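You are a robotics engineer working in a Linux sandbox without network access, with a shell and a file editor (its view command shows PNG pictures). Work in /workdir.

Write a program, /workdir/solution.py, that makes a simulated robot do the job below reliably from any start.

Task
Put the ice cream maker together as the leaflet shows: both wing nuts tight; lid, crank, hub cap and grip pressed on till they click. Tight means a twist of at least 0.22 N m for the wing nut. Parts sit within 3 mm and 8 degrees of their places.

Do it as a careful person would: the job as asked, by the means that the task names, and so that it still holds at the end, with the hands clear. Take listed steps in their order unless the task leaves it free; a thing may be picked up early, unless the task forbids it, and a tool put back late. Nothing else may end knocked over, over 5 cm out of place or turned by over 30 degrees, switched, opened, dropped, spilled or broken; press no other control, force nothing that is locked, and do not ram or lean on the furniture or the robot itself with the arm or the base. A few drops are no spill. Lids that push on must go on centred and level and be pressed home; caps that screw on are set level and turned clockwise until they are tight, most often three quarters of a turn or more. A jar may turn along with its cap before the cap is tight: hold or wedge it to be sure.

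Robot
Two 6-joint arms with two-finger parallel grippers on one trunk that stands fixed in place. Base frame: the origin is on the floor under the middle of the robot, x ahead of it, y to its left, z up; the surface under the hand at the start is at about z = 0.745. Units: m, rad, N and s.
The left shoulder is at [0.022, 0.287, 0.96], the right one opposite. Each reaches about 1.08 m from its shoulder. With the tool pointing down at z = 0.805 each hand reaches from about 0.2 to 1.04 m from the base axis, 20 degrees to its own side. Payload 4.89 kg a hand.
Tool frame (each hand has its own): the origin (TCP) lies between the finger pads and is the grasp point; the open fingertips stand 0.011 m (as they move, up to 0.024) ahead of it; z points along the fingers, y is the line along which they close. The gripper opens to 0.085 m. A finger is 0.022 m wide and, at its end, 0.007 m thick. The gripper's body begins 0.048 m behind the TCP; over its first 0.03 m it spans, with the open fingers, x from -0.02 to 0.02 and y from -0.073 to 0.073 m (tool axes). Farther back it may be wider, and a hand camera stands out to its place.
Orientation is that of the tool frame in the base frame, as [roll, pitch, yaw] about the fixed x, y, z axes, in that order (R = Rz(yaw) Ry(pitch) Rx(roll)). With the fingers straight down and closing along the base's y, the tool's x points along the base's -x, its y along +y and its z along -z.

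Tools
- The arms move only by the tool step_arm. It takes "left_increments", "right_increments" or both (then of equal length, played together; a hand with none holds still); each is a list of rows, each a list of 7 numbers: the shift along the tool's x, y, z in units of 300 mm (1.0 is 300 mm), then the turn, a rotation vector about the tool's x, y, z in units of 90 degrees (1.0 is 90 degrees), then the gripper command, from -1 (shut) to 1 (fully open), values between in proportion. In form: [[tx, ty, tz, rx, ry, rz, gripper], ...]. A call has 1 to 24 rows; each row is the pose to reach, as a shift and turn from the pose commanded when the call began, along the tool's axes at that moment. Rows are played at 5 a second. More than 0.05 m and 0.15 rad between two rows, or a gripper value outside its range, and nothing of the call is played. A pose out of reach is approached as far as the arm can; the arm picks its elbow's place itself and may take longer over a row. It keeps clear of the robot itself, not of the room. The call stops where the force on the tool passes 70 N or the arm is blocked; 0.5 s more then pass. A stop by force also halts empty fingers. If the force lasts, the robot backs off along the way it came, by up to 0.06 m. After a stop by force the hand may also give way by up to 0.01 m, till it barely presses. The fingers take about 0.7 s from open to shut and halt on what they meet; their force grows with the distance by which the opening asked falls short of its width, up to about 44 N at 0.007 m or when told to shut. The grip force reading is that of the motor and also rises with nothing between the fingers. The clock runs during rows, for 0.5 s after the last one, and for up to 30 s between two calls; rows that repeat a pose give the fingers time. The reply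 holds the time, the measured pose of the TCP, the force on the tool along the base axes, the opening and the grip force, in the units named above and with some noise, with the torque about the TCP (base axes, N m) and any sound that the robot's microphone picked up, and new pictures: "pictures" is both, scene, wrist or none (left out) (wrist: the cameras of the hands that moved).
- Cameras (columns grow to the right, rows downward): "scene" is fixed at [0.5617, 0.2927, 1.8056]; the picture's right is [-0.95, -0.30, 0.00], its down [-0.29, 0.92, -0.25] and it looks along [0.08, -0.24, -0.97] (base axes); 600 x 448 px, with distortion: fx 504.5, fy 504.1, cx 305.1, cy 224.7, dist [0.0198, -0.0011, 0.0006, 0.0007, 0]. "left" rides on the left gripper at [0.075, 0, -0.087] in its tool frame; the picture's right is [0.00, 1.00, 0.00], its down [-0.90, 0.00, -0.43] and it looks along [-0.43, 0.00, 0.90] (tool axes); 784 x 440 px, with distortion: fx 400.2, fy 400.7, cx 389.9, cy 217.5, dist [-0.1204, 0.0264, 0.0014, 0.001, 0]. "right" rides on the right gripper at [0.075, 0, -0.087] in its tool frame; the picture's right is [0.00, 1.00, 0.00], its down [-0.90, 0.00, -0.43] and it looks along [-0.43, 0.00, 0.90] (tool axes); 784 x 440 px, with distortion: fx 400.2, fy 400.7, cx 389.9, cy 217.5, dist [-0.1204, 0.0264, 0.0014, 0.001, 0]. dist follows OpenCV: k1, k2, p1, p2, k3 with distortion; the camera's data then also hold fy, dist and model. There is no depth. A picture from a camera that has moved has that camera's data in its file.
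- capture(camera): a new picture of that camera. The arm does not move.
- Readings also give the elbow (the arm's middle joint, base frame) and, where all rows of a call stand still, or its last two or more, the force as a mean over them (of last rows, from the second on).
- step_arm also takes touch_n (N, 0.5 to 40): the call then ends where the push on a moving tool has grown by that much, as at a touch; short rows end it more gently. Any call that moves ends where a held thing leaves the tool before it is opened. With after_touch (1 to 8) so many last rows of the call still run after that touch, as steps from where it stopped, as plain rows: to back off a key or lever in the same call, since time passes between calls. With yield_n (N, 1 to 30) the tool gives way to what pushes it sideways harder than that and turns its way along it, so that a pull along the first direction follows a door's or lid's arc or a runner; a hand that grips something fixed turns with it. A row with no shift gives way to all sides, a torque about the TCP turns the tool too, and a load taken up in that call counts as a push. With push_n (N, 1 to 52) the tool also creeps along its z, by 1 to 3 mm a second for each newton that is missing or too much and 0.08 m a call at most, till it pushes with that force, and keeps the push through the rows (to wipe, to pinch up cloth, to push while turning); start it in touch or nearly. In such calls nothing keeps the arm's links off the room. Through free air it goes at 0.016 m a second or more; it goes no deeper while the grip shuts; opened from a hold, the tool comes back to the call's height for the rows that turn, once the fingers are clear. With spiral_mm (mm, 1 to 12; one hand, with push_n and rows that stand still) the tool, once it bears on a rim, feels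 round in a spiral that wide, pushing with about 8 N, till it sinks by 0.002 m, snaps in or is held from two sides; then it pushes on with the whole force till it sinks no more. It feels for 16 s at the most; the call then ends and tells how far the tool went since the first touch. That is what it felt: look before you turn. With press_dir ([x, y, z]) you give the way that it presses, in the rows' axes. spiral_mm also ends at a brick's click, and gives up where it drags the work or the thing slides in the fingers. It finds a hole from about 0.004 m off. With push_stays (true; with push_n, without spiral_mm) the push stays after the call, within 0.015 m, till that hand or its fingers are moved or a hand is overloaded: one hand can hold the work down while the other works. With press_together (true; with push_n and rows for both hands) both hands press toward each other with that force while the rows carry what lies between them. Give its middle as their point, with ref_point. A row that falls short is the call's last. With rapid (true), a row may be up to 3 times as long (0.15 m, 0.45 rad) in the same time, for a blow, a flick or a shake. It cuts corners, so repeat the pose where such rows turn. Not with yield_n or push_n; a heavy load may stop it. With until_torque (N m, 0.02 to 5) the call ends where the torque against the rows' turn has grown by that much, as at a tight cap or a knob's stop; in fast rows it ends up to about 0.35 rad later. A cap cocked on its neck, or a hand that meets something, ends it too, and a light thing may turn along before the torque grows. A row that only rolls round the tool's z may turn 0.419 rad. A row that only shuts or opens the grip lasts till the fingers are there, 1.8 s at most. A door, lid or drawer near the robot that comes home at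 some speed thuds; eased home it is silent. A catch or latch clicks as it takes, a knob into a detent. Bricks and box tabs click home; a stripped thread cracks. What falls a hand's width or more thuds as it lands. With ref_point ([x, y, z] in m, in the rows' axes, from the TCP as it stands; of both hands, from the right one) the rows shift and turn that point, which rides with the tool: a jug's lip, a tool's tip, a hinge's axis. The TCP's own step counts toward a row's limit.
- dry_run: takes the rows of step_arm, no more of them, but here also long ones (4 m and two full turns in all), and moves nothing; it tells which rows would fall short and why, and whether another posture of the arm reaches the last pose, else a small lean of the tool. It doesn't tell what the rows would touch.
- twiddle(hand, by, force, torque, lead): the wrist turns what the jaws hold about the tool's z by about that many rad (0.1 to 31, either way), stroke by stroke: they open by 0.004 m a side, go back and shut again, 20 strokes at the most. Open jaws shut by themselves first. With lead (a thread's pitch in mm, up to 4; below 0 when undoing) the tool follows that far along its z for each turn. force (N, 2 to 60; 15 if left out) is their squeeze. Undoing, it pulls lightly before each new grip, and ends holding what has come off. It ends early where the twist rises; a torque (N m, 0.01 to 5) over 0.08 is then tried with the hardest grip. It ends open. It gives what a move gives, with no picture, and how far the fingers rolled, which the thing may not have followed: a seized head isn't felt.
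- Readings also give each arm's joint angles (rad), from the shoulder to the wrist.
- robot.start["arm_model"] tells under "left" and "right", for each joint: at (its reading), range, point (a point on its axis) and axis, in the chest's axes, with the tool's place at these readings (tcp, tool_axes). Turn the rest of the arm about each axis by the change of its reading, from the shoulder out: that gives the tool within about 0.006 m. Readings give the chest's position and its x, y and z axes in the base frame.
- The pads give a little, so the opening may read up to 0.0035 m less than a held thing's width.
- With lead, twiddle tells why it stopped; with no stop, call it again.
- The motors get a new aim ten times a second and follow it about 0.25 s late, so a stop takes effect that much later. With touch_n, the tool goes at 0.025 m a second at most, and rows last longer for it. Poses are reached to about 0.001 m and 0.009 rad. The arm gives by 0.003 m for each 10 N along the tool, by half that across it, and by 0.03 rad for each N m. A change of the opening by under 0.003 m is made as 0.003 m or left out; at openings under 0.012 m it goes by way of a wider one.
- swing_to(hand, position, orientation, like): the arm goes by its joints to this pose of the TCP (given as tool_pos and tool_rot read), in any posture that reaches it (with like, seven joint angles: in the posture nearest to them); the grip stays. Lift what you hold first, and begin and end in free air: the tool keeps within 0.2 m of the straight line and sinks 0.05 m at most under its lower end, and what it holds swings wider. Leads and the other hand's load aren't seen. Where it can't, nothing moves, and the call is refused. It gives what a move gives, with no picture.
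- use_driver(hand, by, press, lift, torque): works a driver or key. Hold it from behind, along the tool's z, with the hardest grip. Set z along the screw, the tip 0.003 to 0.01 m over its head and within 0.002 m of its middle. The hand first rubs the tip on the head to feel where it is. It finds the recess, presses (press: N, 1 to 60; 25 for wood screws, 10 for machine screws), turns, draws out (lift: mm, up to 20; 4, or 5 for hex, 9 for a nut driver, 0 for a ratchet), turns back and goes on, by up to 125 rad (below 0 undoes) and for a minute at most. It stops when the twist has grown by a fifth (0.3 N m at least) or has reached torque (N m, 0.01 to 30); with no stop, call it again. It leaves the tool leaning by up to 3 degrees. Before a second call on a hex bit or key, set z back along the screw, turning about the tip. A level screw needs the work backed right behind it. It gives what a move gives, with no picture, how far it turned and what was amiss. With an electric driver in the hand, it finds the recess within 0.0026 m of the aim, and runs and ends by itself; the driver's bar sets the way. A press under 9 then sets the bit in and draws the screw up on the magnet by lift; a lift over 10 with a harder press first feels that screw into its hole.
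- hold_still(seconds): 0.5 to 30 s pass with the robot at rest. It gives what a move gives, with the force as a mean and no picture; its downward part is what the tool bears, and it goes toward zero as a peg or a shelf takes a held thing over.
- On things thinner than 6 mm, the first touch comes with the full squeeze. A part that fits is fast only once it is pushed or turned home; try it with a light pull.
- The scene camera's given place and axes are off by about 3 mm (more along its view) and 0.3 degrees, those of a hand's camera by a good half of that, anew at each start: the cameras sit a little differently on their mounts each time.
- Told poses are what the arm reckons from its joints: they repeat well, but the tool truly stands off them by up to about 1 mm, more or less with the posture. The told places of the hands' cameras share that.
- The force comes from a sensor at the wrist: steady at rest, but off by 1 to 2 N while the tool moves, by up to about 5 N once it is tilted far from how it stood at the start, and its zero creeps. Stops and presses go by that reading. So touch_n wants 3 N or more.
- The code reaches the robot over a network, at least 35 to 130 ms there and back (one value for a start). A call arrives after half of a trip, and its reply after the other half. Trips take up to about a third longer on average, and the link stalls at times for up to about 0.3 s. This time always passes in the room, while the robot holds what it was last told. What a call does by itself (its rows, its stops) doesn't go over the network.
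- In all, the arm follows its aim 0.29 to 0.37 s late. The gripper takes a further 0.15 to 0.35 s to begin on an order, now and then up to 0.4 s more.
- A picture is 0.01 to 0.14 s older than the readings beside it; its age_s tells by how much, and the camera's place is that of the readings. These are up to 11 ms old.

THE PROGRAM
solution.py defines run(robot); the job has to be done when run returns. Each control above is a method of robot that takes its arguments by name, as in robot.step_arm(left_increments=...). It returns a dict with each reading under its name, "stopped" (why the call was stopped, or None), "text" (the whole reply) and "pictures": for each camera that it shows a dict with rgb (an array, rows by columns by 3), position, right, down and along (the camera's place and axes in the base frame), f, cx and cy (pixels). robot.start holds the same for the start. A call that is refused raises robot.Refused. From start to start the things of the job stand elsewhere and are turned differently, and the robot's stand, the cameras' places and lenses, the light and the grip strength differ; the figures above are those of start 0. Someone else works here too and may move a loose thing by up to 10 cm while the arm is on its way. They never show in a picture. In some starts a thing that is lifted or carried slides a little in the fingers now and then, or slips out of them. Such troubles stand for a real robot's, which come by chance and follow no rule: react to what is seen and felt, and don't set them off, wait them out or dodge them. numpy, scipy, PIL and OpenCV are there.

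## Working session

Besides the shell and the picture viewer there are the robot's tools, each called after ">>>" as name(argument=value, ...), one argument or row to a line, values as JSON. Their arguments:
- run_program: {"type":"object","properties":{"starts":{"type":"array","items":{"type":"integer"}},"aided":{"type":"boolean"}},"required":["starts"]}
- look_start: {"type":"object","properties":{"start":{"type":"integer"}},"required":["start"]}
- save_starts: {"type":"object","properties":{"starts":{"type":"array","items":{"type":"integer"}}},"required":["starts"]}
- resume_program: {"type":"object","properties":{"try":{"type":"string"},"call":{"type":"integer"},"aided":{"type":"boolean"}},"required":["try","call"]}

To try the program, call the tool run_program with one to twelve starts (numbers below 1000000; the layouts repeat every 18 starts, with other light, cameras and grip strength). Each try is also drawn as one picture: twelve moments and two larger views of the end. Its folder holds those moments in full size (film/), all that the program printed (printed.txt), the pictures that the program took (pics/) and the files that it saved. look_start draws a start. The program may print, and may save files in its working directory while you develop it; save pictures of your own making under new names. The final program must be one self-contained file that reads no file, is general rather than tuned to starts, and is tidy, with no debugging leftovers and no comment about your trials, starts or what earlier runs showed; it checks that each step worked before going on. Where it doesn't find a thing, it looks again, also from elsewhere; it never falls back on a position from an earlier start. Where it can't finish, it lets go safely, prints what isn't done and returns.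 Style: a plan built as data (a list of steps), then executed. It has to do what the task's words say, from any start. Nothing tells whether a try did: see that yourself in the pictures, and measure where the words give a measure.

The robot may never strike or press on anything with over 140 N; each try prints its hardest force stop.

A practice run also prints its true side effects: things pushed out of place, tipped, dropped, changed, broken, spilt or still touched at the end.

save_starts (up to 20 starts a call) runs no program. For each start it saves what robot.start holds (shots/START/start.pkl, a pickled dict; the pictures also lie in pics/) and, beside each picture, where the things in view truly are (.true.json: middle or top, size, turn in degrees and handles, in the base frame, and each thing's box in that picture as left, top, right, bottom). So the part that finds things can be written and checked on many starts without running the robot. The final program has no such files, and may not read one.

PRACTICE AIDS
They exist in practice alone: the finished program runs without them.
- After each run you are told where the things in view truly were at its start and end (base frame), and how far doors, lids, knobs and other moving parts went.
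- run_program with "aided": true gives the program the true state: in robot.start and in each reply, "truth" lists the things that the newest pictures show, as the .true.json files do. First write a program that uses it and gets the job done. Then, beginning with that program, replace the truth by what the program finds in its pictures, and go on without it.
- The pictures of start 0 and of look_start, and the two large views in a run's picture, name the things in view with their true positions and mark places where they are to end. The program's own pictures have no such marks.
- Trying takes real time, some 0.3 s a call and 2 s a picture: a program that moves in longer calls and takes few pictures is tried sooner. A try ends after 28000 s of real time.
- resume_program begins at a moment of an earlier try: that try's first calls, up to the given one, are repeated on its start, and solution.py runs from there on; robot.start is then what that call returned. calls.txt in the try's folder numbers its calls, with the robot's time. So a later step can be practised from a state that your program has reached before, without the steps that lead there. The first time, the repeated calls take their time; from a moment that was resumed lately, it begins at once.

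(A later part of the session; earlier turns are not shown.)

```bash
cd /workdir && ls -la . src dev && wc -l src/*.py && cat src/a_base.py src/b_shapes.py
```

```text
.:
total 88
drwxr-xr-x 10 agent agent  4096 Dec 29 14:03 .
drwxr-xr-x 22 root  root   4096 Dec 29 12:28 ..
drwxr-xr-x  2 agent agent  4096 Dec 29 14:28 data
drwxr-xr-x  2 agent agent  4096 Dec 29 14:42 dev
-rw-r--r--  1 agent agent   649 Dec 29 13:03 montage.py
drwxr-xr-x  2 agent agent  4096 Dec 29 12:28 pics
drwxr-xr-x 50 agent agent  4096 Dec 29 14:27 runs
drwxr-xr-x 40 agent agent  4096 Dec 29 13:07 shots
-rw-r--r--  1 agent agent 41537 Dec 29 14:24 solution.py
drwxr-xr-x  2 agent agent  4096 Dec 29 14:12 src
drwxr-xr-x  3 agent agent  4096 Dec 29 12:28 start0
drwxr-xr-x  2 agent agent  4096 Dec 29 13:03 v

dev:
total 124
drwxr-xr-x  2 agent agent 4096 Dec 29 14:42 .
drwxr-xr-x 10 agent agent 4096 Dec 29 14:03 ..
-rw-r--r--  1 agent agent 2748 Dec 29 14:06 c1.py
-rw-r--r--  1 agent agent 2518 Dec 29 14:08 c2.py
-rw-r--r--  1 agent agent  442 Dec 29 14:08 c3.py
-rw-r--r--  1 agent agent 3149 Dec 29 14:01 collect.py
-rw-r--r--  1 agent agent 2328 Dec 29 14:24 collect2.py
-rw-r--r--  1 agent agent  673 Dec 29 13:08 e1.py
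-rw-r--r--  1 agent agent 1473 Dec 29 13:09 e2.py
-rw-r--r--  1 agent agent 1968 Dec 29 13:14 e3.py
-rw-r--r--  1 agent agent  866 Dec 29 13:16 e4.py
-rw-r--r--  1 agent agent 1221 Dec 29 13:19 e5.py
-rw-r--r--  1 agent agent 1738 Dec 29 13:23 e6.py
-rw-r--r--  1 agent agent 3630 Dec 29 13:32 e7.py
-rw-r--r--  1 agent agent 2240 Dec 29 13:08 exlib.py
-rw-r--r--  1 agent agent 3633 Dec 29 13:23 exlib2.py
-rw-r--r--  1 agent agent 1487 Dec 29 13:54 fake.py
-rw-r--r--  1 agent agent 2259 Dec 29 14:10 lib.py
-rw-r--r--  1 agent agent  873 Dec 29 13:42 m1.py
-rw-r--r--  1 agent agent  827 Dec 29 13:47 m2.py
-rw-r--r--  1 agent agent 1445 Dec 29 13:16 meas.py
-rwxr-xr-x  1 agent agent  196 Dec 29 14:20 par.sh
-rw-r--r--  1 agent agent 2369 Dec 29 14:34 s1.py
-rw-r--r--  1 agent agent 1289 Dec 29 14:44 s2.py
-rw-r--r--  1 agent agent  318 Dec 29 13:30 sheet.py
-rw-r--r--  1 agent agent  925 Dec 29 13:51 t1.py
-rw-r--r--  1 agent agent 1910 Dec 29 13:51 t2.py
-rw-r--r--  1 agent agent 1519 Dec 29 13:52 t3.py
-rw-r--r--  1 agent agent  172 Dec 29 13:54 t4.py
-rw-r--r--  1 agent agent  972 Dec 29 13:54 t5.py
-rw-r--r--  1 agent agent 3587 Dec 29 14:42 tune.py

src:
total 72
drwxr-xr-x  2 agent agent  4096 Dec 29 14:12 .
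drwxr-xr-x 10 agent agent  4096 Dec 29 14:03 ..
-rw-r--r--  1 agent agent  2472 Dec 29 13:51 a_base.py
-rw-r--r--  1 agent agent 12405 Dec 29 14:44 b_shapes.py
-rw-r--r--  1 agent agent 12827 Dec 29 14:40 c_vision.py
-rw-r--r--  1 agent agent 16299 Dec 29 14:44 d_search.py
-rw-r--r--  1 agent agent 12006 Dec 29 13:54 e_arm.py
   96 src/a_base.py
  259 src/b_shapes.py
  261 src/c_vision.py
  282 src/d_search.py
  242 src/e_arm.py
 1140 total
"""Put the ice cream maker together as its leaflet shows.

The hand cameras find every part by fitting its shape to the edges in several
pictures. A part that lies wrongly is stood up first. Then it is picked up,
measured again in the fingers, put in its place by sight and touch, and
checked. The job is the list PLAN near the end of this file.
"""
import copy
import functools
import itertools
from dataclasses import dataclass, field

import cv2
import numpy as np
from scipy.spatial import ConvexHull
from scipy.spatial.transform import Rotation

# ---------------------------------------------------------------- geometry

MM = 0.001
X, Y, Z = np.eye(3)


def unit(v):
    v = np.asarray(v, float)
    return v / np.maximum(np.linalg.norm(v, axis=-1, keepdims=True), 1e-12)


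def norm(v):
    return np.linalg.norm(v, axis=-1)


def pose(rot=np.eye(3), at=(0, 0, 0)):
    out = np.eye(4)
    out[:3, :3], out[:3, 3] = rot, at
    return out


def shift(*xyz):
    return pose(at=np.ravel(xyz))


def turn(axis, degrees):
    return pose(Rotation.from_rotvec(unit(axis) * np.radians(degrees)).as_matrix())


def inv(p):
    return pose(p[:3, :3].T, -p[:3, :3].T @ p[:3, 3])


def carry(p, points):
    """The points, moved by a pose or by each of a stack of poses."""
    return points @ np.swapaxes(p[..., :3, :3], -1, -2) + p[..., None, :3, 3]


def rotvec(p):
    return Rotation.from_matrix(p[..., :3, :3]).as_rotvec()


def angle(a, b):
    return np.degrees(np.arccos(np.clip(unit(a) @ unit(b), -1, 1)))


def tilt(p):
    return angle(p[:3, 2], Z)


def heading(v):
    return np.degrees(np.arctan2(v[1], v[0]))


def swing(a, b):
    """The shortest turn that takes direction a to direction b."""
    axis = np.cross(a, b)
    if norm(axis) < 1e-9:
        axis = np.cross(a, X if abs(unit(a)[0]) < 0.9 else Y)
    return turn(axis, angle(a, b))


def about(point, p):
    """The turn p, made about a point."""
    return shift(point) @ p @ shift(-np.asarray(point))


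def blend(a, b, shares):
    """Poses on the straight way from a to b."""
    shares = np.atleast_1d(shares)[:, None]
    out = np.tile(np.eye(4), (len(shares), 1, 1))
    out[:, :3, :3] = a[:3, :3] @ Rotation.from_rotvec(shares * rotvec(inv(a) @ b)).as_matrix()
    out[:, :3, 3] = a[:3, 3] + shares * (b[:3, 3] - a[:3, 3])
    return out


def gap(a, b):
    """Distance and angle in degrees between two poses."""
    return norm(a[:3, 3] - b[:3, 3]), np.degrees(norm(rotvec(inv(a) @ b)))


# ---------------------------------------------------------------- shapes

def corners_of(points):
    return points[ConvexHull(points).vertices]


class Solid:
    """An outline in mm, spun about z or, if depth is given, drawn along z.

    Further outlines are holes. step is the spacing of the points on it.
    """

    def __init__(self, *outlines, depth=None, at=np.eye(4), step=1.5):
        self.loops = []
        for k, outline in enumerate(outlines):
            loop = np.array(outline, float) * MM
            area = cv2.contourArea(np.float32(loop / MM), oriented=True)
            self.loops.append(loop if (area > 0) == (k == 0) else loop[::-1])
        self.depth = None if depth is None else np.array(depth) * MM
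        self.at, self.back, self.step = at, inv(at), step * MM
        loops = self.loops if depth else [self.loops[0], self.loops[0] * (-1, 1)]
        self.cell = max(0.15 * MM, np.ptp(loops[0], axis=0).max() / 600)
        self.corner = np.vstack(loops).min(0) - 20 * MM
        size = (np.ptp(np.vstack(loops), axis=0) + 40 * MM) / self.cell
        full = np.zeros(size.astype(int)[::-1], np.uint8)
        for k, loop in enumerate(loops):
            corners = np.int32(np.round((loop - self.corner) / self.cell * 16))
            cv2.fillPoly(full, [corners], int(k == 0 or not depth), shift=4)
        self.table = self.cell * (cv2.distanceTransform(1 - full, cv2.DIST_L2, 5)
                                  - cv2.distanceTransform(full, cv2.DIST_L2, 5) + full)

    def flat_distance(self, flat):
        cells = (flat - self.corner) / self.cell
        near = np.clip(cells, 0, np.array(self.table.shape[::-1]) - 1)
        index = (near + 0.5).astype(int)
        return self.table[index[:, 1], index[:, 0]] + norm(cells - near) * self.cell

    def distance(self, points):
        p = carry(self.back, points)
        if self.depth is None:
            return self.flat_distance(np.c_[np.hypot(p[:, 0], p[:, 1]), p[:, 2]])
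        a = self.flat_distance(p[:, :2])
        b = np.maximum(self.depth[0] - p[:, 2], p[:, 2] - self.depth[1])
        return np.where((a > 0) & (b > 0), np.hypot(a, b), np.maximum(a, b))

    def sweep(self, flat, stations, vector=False):
        """Points or vectors of the outline, taken to these angles or depths."""
        if self.depth is None:
            return np.c_[flat[0] * np.cos(stations), flat[0] * np.sin(stations), flat[1] + 0 * stations]
        return np.c_[np.tile(flat, (len(stations), 1)), stations * (not vector)]

    def stations(self, flat, least=1):
        """Even stations along the sweep, and the length between two."""
        low, high = (0, 2 * np.pi) if self.depth is None else self.depth
        length = (high - low) * (flat[0] if self.depth is None else 1)
        count = max(least, int(np.ceil(length / self.step)))
        return low + (high - low) * (np.arange(count) + 0.5) / count, length / count

    def sides(self):
        """Each side of the outline: start, run, normal, the normal before it, points on it."""
        for loop in self.loops:
            runs = np.roll(loop, -1, 0) - loop
            normals = unit(runs[:, ::-1] * (1, -1))
            for start, run, normal, before in zip(loop, runs, normals, np.roll(normals, 1, 0)):
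                count = int(np.ceil(norm(run) / self.step))
                yield start, run / count, normal, before, start + run * (np.arange(count)[:, None] + 0.5) / count

    def edges(self):
        """Pieces of edge: place, run, the normals at both sides, whether sharp, whether convex."""
        pieces = []

        def add(place, run, one, other, sharp, convex):
            pieces.append(np.stack(np.broadcast_arrays(place, run, one, other, [sharp, convex, 0]), 1))

        for start, run, normal, before, points in self.sides():
            if self.depth is not None or start[0] > 0:
                where, length = self.stations(start, 1 if self.depth is not None else 16)
                way = Z if self.depth is not None else self.sweep((1, 0), where + np.pi / 2)
                add(self.sweep(start, where), way * length, self.sweep(before, where, True),
                    self.sweep(normal, where, True), normal @ before < 0.75, before @ run < 0)
            for point in points:
                if self.depth is not None:
                    add(self.sweep(point, self.depth), np.r_[run, 0], np.r_[normal, 0], [-Z, Z], True, True)
                elif point[0] > 0 and normal[0] > 0.1:
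                    where = np.linspace(0, 2 * np.pi, 36, endpoint=False)
                    add(self.sweep(point, where), self.sweep(run, where), self.sweep(normal, where - np.pi / 36),
                        self.sweep(normal, where + np.pi / 36), False, True)
        out = np.concatenate(pieces)
        out[:, :4] = out[:, :4] @ self.at[:3, :3].T
        out[:, 0] += self.at[:3, 3]
        return out

    def hull(self):
        return corners_of(self.skin)

    def skin(self):
        """Points all over the surface."""
        out = []
        for start, _, _, _, points in self.sides():
            for point in [start, *points]:
                where = self.stations(point)[0]
                out.append(self.sweep(point, where if self.depth is None else np.r_[where[1:-1], self.depth]))
        if self.depth is not None:
            low, high = self.loops[0].min(0), self.loops[0].max(0)
            grid = np.mgrid[low[0]:high[0]:2 * self.step, low[1]:high[1]:2 * self.step].reshape(2, -1).T
            out += [self.sweep(point, self.depth) for point in grid[self.flat_distance(grid) < -self.step]]
        return carry(self.at, np.vstack(out))


class Shape:
    """Several solids as one thing."""

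    def __init__(self, *solids):
        self.solids = solids
        self.skin = np.vstack([solid.skin for solid in solids])
        self.low, self.high = self.skin.min(0), self.skin.max(0)
        self.middle = (self.low + self.high) / 2
        self.radius = norm(self.skin - self.middle).max()

    def edges(self):
        out = []
        for solid in self.solids:
            edges = solid.edges()
            for other in self.solids:
                if other is not solid:
                    edges = edges[other.distance(edges[:, 0]) > 0.3 * MM]
            out.append(edges)
        return np.concatenate(out)

    def hull(self):
        return corners_of(self.skin)

    @functools.lru_cache(maxsize=None)
    def outposts(self, count):
        """A few points of the hull, as far from each other as can be."""
        chosen = [self.hull[np.argmax(norm(self.hull - self.middle))]]
        while len(chosen) < count:
            chosen.append(self.hull[np.argmax(norm(self.hull[:, None] - chosen).min(1))])
        return np.array(chosen)

    def distance(self, points, far=0.05):
        """Signed distance of points in the shape's frame; beyond far it is only a lower bound."""
        out = norm(np.maximum(np.maximum(self.low - points, points - self.high), 0))
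        near = out <= far
        if near.any():
            out[near] = np.min([solid.distance(points[near]) for solid in self.solids], 0)
        return out


def circle(radius, x=0, count=24):
    around = np.linspace(0, 2 * np.pi, count, endpoint=False)
    return np.c_[x + radius * np.cos(around), radius * np.sin(around)]


def oblong(x, y):
    return [(x[0], y[0]), (x[1], y[0]), (x[1], y[1]), (x[0], y[1])]


def box(x, y, z, **more):
    return Solid(oblong(x, y), depth=z, **more)


def rod(radius, z, x=0, y=0, **more):
    return Solid(oblong((0, radius), z), at=shift(x * MM, y * MM, 0), **more)


HALF_TURNS = [np.eye(4), turn(Z, 180)]
UPRIGHT = turn(X, 90)  # stands an outline up in the x-z plane
SIDEWAYS = turn(Z, 90) @ UPRIGHT  # stands it up in the y-z plane
STUD_X, PIN_X = 94, 66

TUB = Shape(
    Solid([(0, 0), (70, 0), (80, 125), (70.8, 125), (61.5, 16), (0, 16)], step=5),
    Solid([(38.8, 16), (46.5, 16), (46.5, 31.5), (42.8, 31.5), (38.8, 26.5)], step=5),
    *[box((76.5, 107.5), (-15.5, 15.5), (130, 140), at=half, step=2) for half in HALF_TURNS],
    *[box((79, 86), (-14, 14), (103, 130), at=half, step=4) for half in HALF_TURNS],
    *[Solid([(0, 140), (3.8, 140), (3.8, 162), (3, 163), (0, 163)], at=half @ shift(STUD_X * MM, 0, 0))
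      for half in HALF_TURNS])
CAN = Shape(Solid([(0, 0), (38, 0), (38, 105), (36, 105), (36, 4), (0, 4)], step=3))
DASHER = Shape(
    Solid([(0, 7), (5, 7), (5, 170.8), (3.8, 172), (0, 172)], step=2),
    Solid(oblong((28, 33.7), (0, 5)), step=3),
    *[box((-29.5, 29.5), (-3, 3), (z - 3, z + 3), step=3) for z in (4, 44, 83.5)],
    *[box((-7, 7), (-1, 1), (5, 86), at=half @ shift(26 * MM, 0, 0) @ turn(Z, 35), step=3) for half in HALF_TURNS])
LID = Shape(Solid([(39, 0), (41.7, 0), (41.7, 11.2), (14, 11.2), (14, 24), (5.75, 24), (5.75, 8), (39, 8)], step=2))
BRIDGE = Shape(Solid(oblong((-108, 108), (-17, 17)), circle(9.5), circle(4.8, -STUD_X, 16), circle(4.8, STUD_X, 16),
                     depth=(0, 12), step=3))
BUSHING = Shape(Solid([(5.4, 0), (7.8, 0), (9, 1.5), (9, 12), (15, 12), (15, 21), (5.4, 21)]))
NUT = Shape(
    Solid([(4.5, 0), (9, 0), (8.5, 10.7), (4.5, 10.7)]),
    *[Solid([(6, 1), (14.5, 3.5), (21.5, 12.5), (20, 18.5), (16, 19.8), (12, 18.5), (6, 10.7)], depth=(-2, 2),
            at=half @ UPRIGHT) for half in HALF_TURNS])
CRANK = Shape(
    Solid(oblong((5.5, 13), (0, 21.6))),
    box((9, PIN_X), (-7.8, 7.8), (14, 21.6), step=2),
    rod(11, (14, 21.6), PIN_X),
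    Solid([(0, 21.6), (3.5, 21.6), (3.5, 45), (2.6, 46), (0, 46)], at=shift(PIN_X * MM, 0, 0)))
CAP = Shape(Solid([(6.2, 0), (10.6, 0), (11, 1), (11, 10), (10, 12.7), (7.5, 16), (4, 17.6), (0, 18), (0, 10), (5.3, 10)]))
GRIP = Shape(Solid([(5, 0), (9, 0), (12.5, 28.5), (13.2, 40.5), (11.4, 46.2), (5.5, 50), (0, 50), (0, 26), (5, 26)]))
PLATE = box((-135, 135), (-140, 140), (0, 10), step=8)
PEG_BOARD = Shape(PLATE, rod(4.2, (10, 23), 60, -60))
RAIL_BOARD = Shape(
    PLATE, rod(4.2, (10, 28), -85, -80), rod(3.5, (10, 24), 70, -80),
    *[box((x - 4, x + 4), (75, 125), (10, 18), step=3) for x in (-50, 50)])
LEAFLET = Shape(Solid([(-95, 0), (100, 0), (97, 265)], depth=(-210, 210), at=SIDEWAYS, step=10))


def fingertip(width):
    """How far the fingertips stand ahead of the TCP at this opening."""
    return np.sqrt(0.0575 ** 2 - (width / 2 - 0.0057) ** 2) - 0.033


CAMERA = pose(np.array([Y, unit([-0.9022, 0, -0.4315]), unit([-0.4315, 0, 0.9022])]).T, (0.075, 0, -0.087))
PAD = [(-11, -37.5), (11, -37.5), (11, -4.5), (10.4, -2.2), (8.8, -0.6), (6.5, 0),
       (-6.5, 0), (-8.8, -0.6), (-10.4, -2.2), (-11, -4.5)]
FINGER = Shape(
    Solid(PAD, depth=(-7.3, 0), at=UPRIGHT, step=3),
    Solid([(7.3, -6.5), (11.5, -6.5), (13, -11), (13, -42), (7.3, -42)], depth=(-7.5, 7.5), at=turn(Z, 90) @ UPRIGHT, step=4))
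PALM = Shape(
    Solid([(-20, -48), (20, -48), (40, -75), (40, -105), (-40, -105), (-40, -75)], depth=(-20, 20), at=SIDEWAYS, step=8),
    rod(38, (-200, -90), step=14),
    box((-56, -36), (-15, 15), (-120, -83), step=10))
HOUSING = Shape(box((-15, 15), (-15, 50), (-26, 2), at=CAMERA, step=8))


@functools.lru_cache(maxsize=None)
def knuckle(width_mm):
    inner, tip = width_mm / 2, fingertip(width_mm * MM) / MM
    outline = [(inner, tip - 38), (inner + 13, tip - 37), (inner + 30, tip - 44), (max(inner + 30, 67), -72),
               (40, -100), (10, -70)]
    return Shape(Solid(outline, depth=(-18, 18), at=SIDEWAYS, step=7))


def fingers(width):
    return [(FINGER, half @ shift(0, width / 2, fingertip(width))) for half in HALF_TURNS]


def gripper(width):
    """The shapes of the gripper at this opening, with their poses in the tool frame."""
    links = knuckle(int(round(width / MM / 4)) * 4)
    return fingers(width) + [(links, half) for half in HALF_TURNS] + [(PALM, np.eye(4))]


def distance_to(bodies, points, far=0.05):
    """Distance of points from the nearest of these posed shapes."""
    flat = points.reshape(-1, 3)
    out = np.full(len(flat), np.inf)
    low, high = flat.min(0), flat.max(0)
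    for shape, at in bodies:
        middle = carry(at, shape.middle[None])[0]
        apart = norm(middle - np.clip(middle, low, high)) - shape.radius
        out = np.minimum(out, apart if apart > far else shape.distance(carry(inv(at), flat), far))
    return out.reshape(points.shape[:-1])
```

```bash
cd /workdir && cat src/c_vision.py
```

```text
# ---------------------------------------------------------------- vision

def camera_pose(picture):
    left, _, right = np.linalg.svd(np.array([picture["right"], picture["down"], picture["along"]]).T)
    return pose(left @ right, picture["position"])


PALETTE = {
    "table": [(90, 52, 26), (98, 66, 44), (120, 72, 38), (136, 84, 48), (148, 98, 63), (159, 113, 80), (165, 104, 60),
              (181, 120, 72), (200, 145, 96), (185, 147, 111), (222, 176, 130)],
    "board": [(100, 72, 42), (138, 104, 66), (166, 133, 88), (182, 152, 104), (197, 162, 111), (200, 171, 122),
              (216, 191, 143), (224, 207, 166)],
    "red": [(37, 4, 2), (59, 7, 3), (82, 14, 5), (120, 24, 14), (170, 40, 26), (178, 53, 39), (187, 69, 55),
            (197, 92, 77), (209, 131, 114), (215, 160, 145)],
    "brass": [(68, 28, 4), (84, 40, 4), (98, 52, 4), (116, 70, 12), (154, 104, 30), (198, 155, 58), (218, 198, 97),
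              (232, 215, 130)],
    "steel": [(8, 7, 6), (22, 19, 16), (42, 30, 17), (54, 46, 38), (84, 66, 44), (112, 95, 78), (118, 107, 93),
              (156, 145, 132), (190, 181, 170), (225, 221, 215), (245, 243, 238)],
    "walnut": [(32, 10, 3), (47, 18, 5), (54, 28, 14), (69, 32, 12), (84, 42, 22), (100, 52, 26), (101, 58, 36),
               (116, 75, 53), (140, 100, 80)],
}


@functools.lru_cache(maxsize=None)
def colour_chances():
    """For each colour of the palette, a table by red, green and blue of how likely a pixel has it."""
    def tone(rgb):
        red, green, blue = np.log(np.float32(rgb) + 8).T
        return np.c_[(red - green) / 0.05, (green - blue) / 0.06, (red + green + blue) / 0.6]

    tones = tone(np.mgrid[1.5:256:4, 1.5:256:4, 1.5:256:4].reshape(3, -1).T)
    near = {name: sum((1 + np.sum((tones - shade) ** 2, 1) / 8) ** -6 for shade in tone(shades))
            for name, shades in PALETTE.items()}
    total = sum(near.values())
    return {name: np.float32(value / total).reshape(64, 64, 64) for name, value in near.items()}


def slopes_of(rgb):
    """The relative change of each colour per pixel, to the right and downward."""
    level = cv2.GaussianBlur(rgb, (0, 0), 5) + 25
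    return [cv2.Scharr(rgb, -1, dx, 1 - dx) / (32 * level) for dx in (1, 0)]


class View:
    """A picture, where it was taken from, and what rode in front of the camera."""

    def __init__(self, picture, eye, riders=(), tuning=(1.0, 0.0)):
        self.eye, self.riders, self.tuning = eye, list(riders), tuning
        self.rgb = cv2.GaussianBlur(np.float32(picture["rgb"]), (0, 0), 0.7)
        self.slopes = slopes_of(self.rgb)
        self.focal = np.array([picture["f"], picture.get("fy", picture["f"])])
        self.centre = np.array([picture["cx"], picture["cy"]])
        self.dist = picture.get("dist", np.zeros(5))
        self.size = np.array(self.rgb.shape[1::-1])

    def colour(self, names):
        """How likely each pixel has one of these colours."""
        vivid, greener = self.tuning
        tones = np.log(self.rgb + 8) + np.float32([0, greener, 0])
        tones += (vivid - 1) * (tones - tones.mean(2, keepdims=True))
        index = tuple(np.moveaxis(np.uint8(np.clip(np.exp(tones) - 8, 0, 255)) // 4, -1, 0))
        return sum(colour_chances()[name] for name in names)[index]

    def cover(self, clouds):
        """The pixels that lie within any of these clouds of points."""
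        out = np.zeros(self.size[::-1], np.uint8)
        for points in clouds:
            points = points[(points - self.eye[:3, 3]) @ self.eye[:3, 2] > 0.02]
            if len(points):
                cv2.fillConvexPoly(out, cv2.convexHull(np.int32(self.project(points))), 1)
        return out

    def uncovered(self, bodies):
        clouds = [carry(at, solid.hull + 0.08 * (shape.radius > 0.25) * (solid.hull - shape.middle))
                  for shape, at in self.riders + list(bodies) for solid in shape.solids]
        return np.float32(1 - cv2.dilate(self.cover(clouds), np.ones((7, 7))))

    def flatten(self, grid, *images):
        """Images of this view as they lie on a grid of points."""
        pixels = np.float32(self.project(grid))
        return [cv2.remap(image, pixels, None, cv2.INTER_LINEAR) for image in images]

    def moved(self, by):
        out = copy.copy(self)
        out.eye, out.riders = by @ self.eye, [(shape, by @ at) for shape, at in self.riders]
        return out

    def project(self, points):
        p = (points - self.eye[:3, 3]) @ self.eye[:3, :3]
        x, y = np.clip(np.moveaxis(p[..., :2] / np.maximum(p[..., 2:], 1e-3), -1, 0), -2, 2)
        k1, k2, p1, p2, k3 = self.dist
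        r = x * x + y * y
        return np.stack([x * k + 2 * p1 * x * y + p2 * (r + 2 * x * x),
                         y * k + 2 * p2 * x * y + p1 * (r + 2 * y * y)], -1) * self.focal + self.centre

    def frames(self, pixels, border=3):
        return ((pixels > border) & (pixels < self.size - 1 - border)).all(-1)

    def sees(self, points, bodies=()):
        """Which of the points lie in the picture with nothing before them."""
        seen = self.frames(self.project(points))
        if seen.any():
            seen[seen] = unhidden(points[seen], self.eye[:3, 3], self.riders + list(bodies))
        return seen


def balance(views):
    """Tune the colours of one camera's views to the palette, going by the table's wood."""
    red, green, blue = np.log(np.vstack([view.rgb[::4, ::4].reshape(-1, 3) for view in views]) + 8).T
    light = (red + green + blue) / 3
    wood = (red - green > max(0.22, 0.75 * np.percentile(red - green, 85))) & (np.abs(light - 4.75) < 0.4)
    if wood.any():
        vivid = np.median((0.84 - 0.3 * (light - 4.75))[wood] / (red - blue)[wood].clip(0.1))
        greener = np.median((0.54 * red + 0.46 * blue - green)[wood])
        for view in views:
            view.tuning = float(np.clip(vivid, 0.7, 1.4)), float(np.clip(greener, -0.06, 0.06))


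def unhidden(points, eye, bodies, depth=-0.2 * MM):
    """Whether the lines from the points to the eye keep out of the bodies."""
    free = np.ones(len(points), bool)
    for shape, at in bodies:
        start = carry(inv(at), points)
        line = carry(inv(at), eye[None]) - start
        line[line == 0] = 1e-9
        ends = np.sort([(shape.low - start) / line, (shape.high - start) / line], 0)
        enter, leave = np.maximum(ends[0].max(1), 0), np.minimum(ends[1].min(1), 1)
        ask = free & (enter < leave)
        if ask.any():
            count = int(np.clip(((leave - enter) * norm(line))[ask].max() / (1.5 * MM), 4, 60))
            shares = enter[ask, None] + (leave - enter)[ask, None] * (np.arange(count) + 0.5) / count
            probes = start[ask, None] + shares[..., None] * line[ask, None]
            free[ask] = shape.distance(probes.reshape(-1, 3)).reshape(shares.shape).min(1) > depth
    return free


def outline(shape, eye, most):
    """Evenly spaced points on the edges that a shape shows to an eye, all in the shape's frame.

    Gives the points, the way across each edge, points just clear of the surface, and the length each stands for.
    """
    edges = shape.edges
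    rays = unit(eye - edges[:, 0])
    facing = np.einsum("nij,nj->ni", edges[:, 2:4], rays) > 0
    rim = (facing[:, 0] != facing[:, 1]) & (edges[:, 4, 1] > 0)
    keep = rim | (facing.all(1) & (edges[:, 4, 0] > 0))
    edges, rays, rim = edges[keep], rays[keep], rim[keep]
    across = np.cross(rays, edges[:, 1])
    summed = np.cumsum(norm(across))
    count = min(most, len(edges))
    picks = np.searchsorted(summed, (np.arange(count) + 0.5) * summed[-1] / count)
    edges, across, rim = edges[picks], unit(across[picks]), rim[picks]
    outward = unit(edges[:, 2] + edges[:, 3])
    across *= np.where(np.sum(across * outward, 1) < 0, -1, 1)[:, None]
    probes = edges[:, 0] + 0.4 * MM * outward
    seen = unhidden(probes, eye, [(shape, np.eye(4))])
    return edges[seen, 0], across[seen], probes[seen], summed[-1] / count * np.where(rim[seen], 1, 0.6)


class Contour:
    """The part of a posed shape's outline that is in sight in a view."""

    def __init__(self, shape, at, view, bodies=(), most=260):
        points, across, probes, lengths = outline(shape, carry(inv(at), view.eye[None, :3, 3])[0], most)
        seen = view.sees(carry(at, probes), bodies)
        self.seen = seen.mean() if len(seen) else 0
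        self.points, self.across = carry(at, points[seen]), across[seen] @ at[:3, :3].T
        self.pixels = view.project(self.points)
        along = unit(view.project(self.points + 1e-4 * np.cross(self.across, unit(self.points - view.eye[:3, 3])))
                     - self.pixels)
        self.normals = along[:, ::-1] * (1, -1)
        self.scale = np.sum((view.project(self.points + 1e-4 * self.across) - self.pixels) * self.normals, 1) / 1e-4
        self.normals *= np.sign(self.scale)[:, None]
        self.scale = np.abs(self.scale)
        self.weight = self.scale * lengths[seen]

    def find_edges(self, view, reach):
        """Where edges cross each point's normal within reach (pixels), and how clear they are."""
        steps = np.arange(-np.ceil(reach) - 1, np.ceil(reach) + 2)
        where = np.float32(self.pixels[:, None] + steps[:, None] * self.normals[:, None])
        gx, gy = (cv2.remap(slope, where, None, cv2.INTER_LINEAR) for slope in view.slopes)
        nx, ny = self.normals.T[:, :, None, None]
        slope, astray = norm(gx * nx + gy * ny), norm(gx * ny - gy * nx)[:, 1:-1]
        before, here, after = slope[:, :-2], slope[:, 1:-1], slope[:, 2:]
        peak = (here > before) & (here >= after)
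        offsets = steps[1:-1] + peak * (after - before) / np.where(peak, 2 * (2 * here - before - after), 1)
        return offsets, peak * clearness(here, astray)


def clearness(slope, astray):
    """How surely a slope across an edge, with another along it, is that edge."""
    square = slope ** 2 + 1e-9
    return square / (square + FAINT ** 2) * (square / (square + astray ** 2)) ** 4


FAINT = 0.045  # relative change of colour per pixel that makes half an edge


@dataclass
class Fit:
    pose: np.ndarray
    shares: list  # for each view, the share of the expected edges that it shows
    seen: list  # for each view, the share of the shape that is in sight
    evidence: float

    @property
    def share(self):
        return np.average(self.shares, weights=np.add(self.seen, 1e-6))


def judge(shape, at, views, bodies=(), blur=0.9):
    shares, seen, evidence = [], [], 0
    for view in views:
        contour = Contour(shape, at, view, bodies)
        seen.append(contour.seen)
        if len(contour.points) < 5:
            shares.append(0.0)
            continue
        offsets, clear = contour.find_edges(view, 3)
        hits = (clear * np.exp(-0.5 * (offsets / blur) ** 2)).max(1)
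        shares.append(np.average(hits, weights=contour.weight))
        evidence += contour.weight @ (hits - 0.2)
    return Fit(at, shares, seen, evidence)


def refine(shape, start, views, bodies=(), give=(20, 20, 20, 30, 30, 30), axes=None, blurs=(4, 2.5, 1.5, 1, 0.8)):
    """Move a posed shape till its edges lie on those in the pictures.

    give is how far it may be off: mm along and degrees about the given axes.
    """
    axes = shift(carry(start, shape.middle[None])) if axes is None else axes
    give = np.r_[np.array(give[:3]) * MM, np.radians(give[3:])]
    at = start
    for blur in blurs:
        rows, offsets, clear, weight = [], [], [], []
        for view in views:
            contour = Contour(shape, at, view, bodies)
            if len(contour.points) >= 5:
                across, arms = contour.across @ axes[:3, :3], carry(inv(axes), contour.points)
                rows.append(np.c_[across, np.cross(arms, across)] * contour.scale[:, None])
                found = contour.find_edges(view, 2.5 * blur + 1)
                offsets.append(found[0])
                clear.append(found[1])
                weight.append(contour.weight)
        if not rows:
            break
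        rows, offsets, clear, weight = map(np.concatenate, (rows, offsets, clear, weight))
        so_far = inv(axes) @ at @ inv(start) @ axes
        so_far, step = np.r_[so_far[:3, 3], rotvec(so_far)], np.zeros(6)
        for _ in range(5):
            likely = clear * np.exp(-0.5 * ((offsets - (rows @ step)[:, None]) / blur) ** 2)
            total = likely.sum(1) + 1e-9
            trust = weight * total / (total + 0.25) / (3 * blur ** 2)
            aims = (likely * offsets).sum(1) / total
            step = np.linalg.solve(rows.T @ (rows * trust[:, None]) + np.diag(give ** -2.0),
                                   rows.T @ (aims * trust) - so_far / give ** 2)
        at = axes @ pose(Rotation.from_rotvec(step[3:]).as_matrix(), step[:3]) @ inv(axes) @ at
    return judge(shape, at, views, bodies)
```

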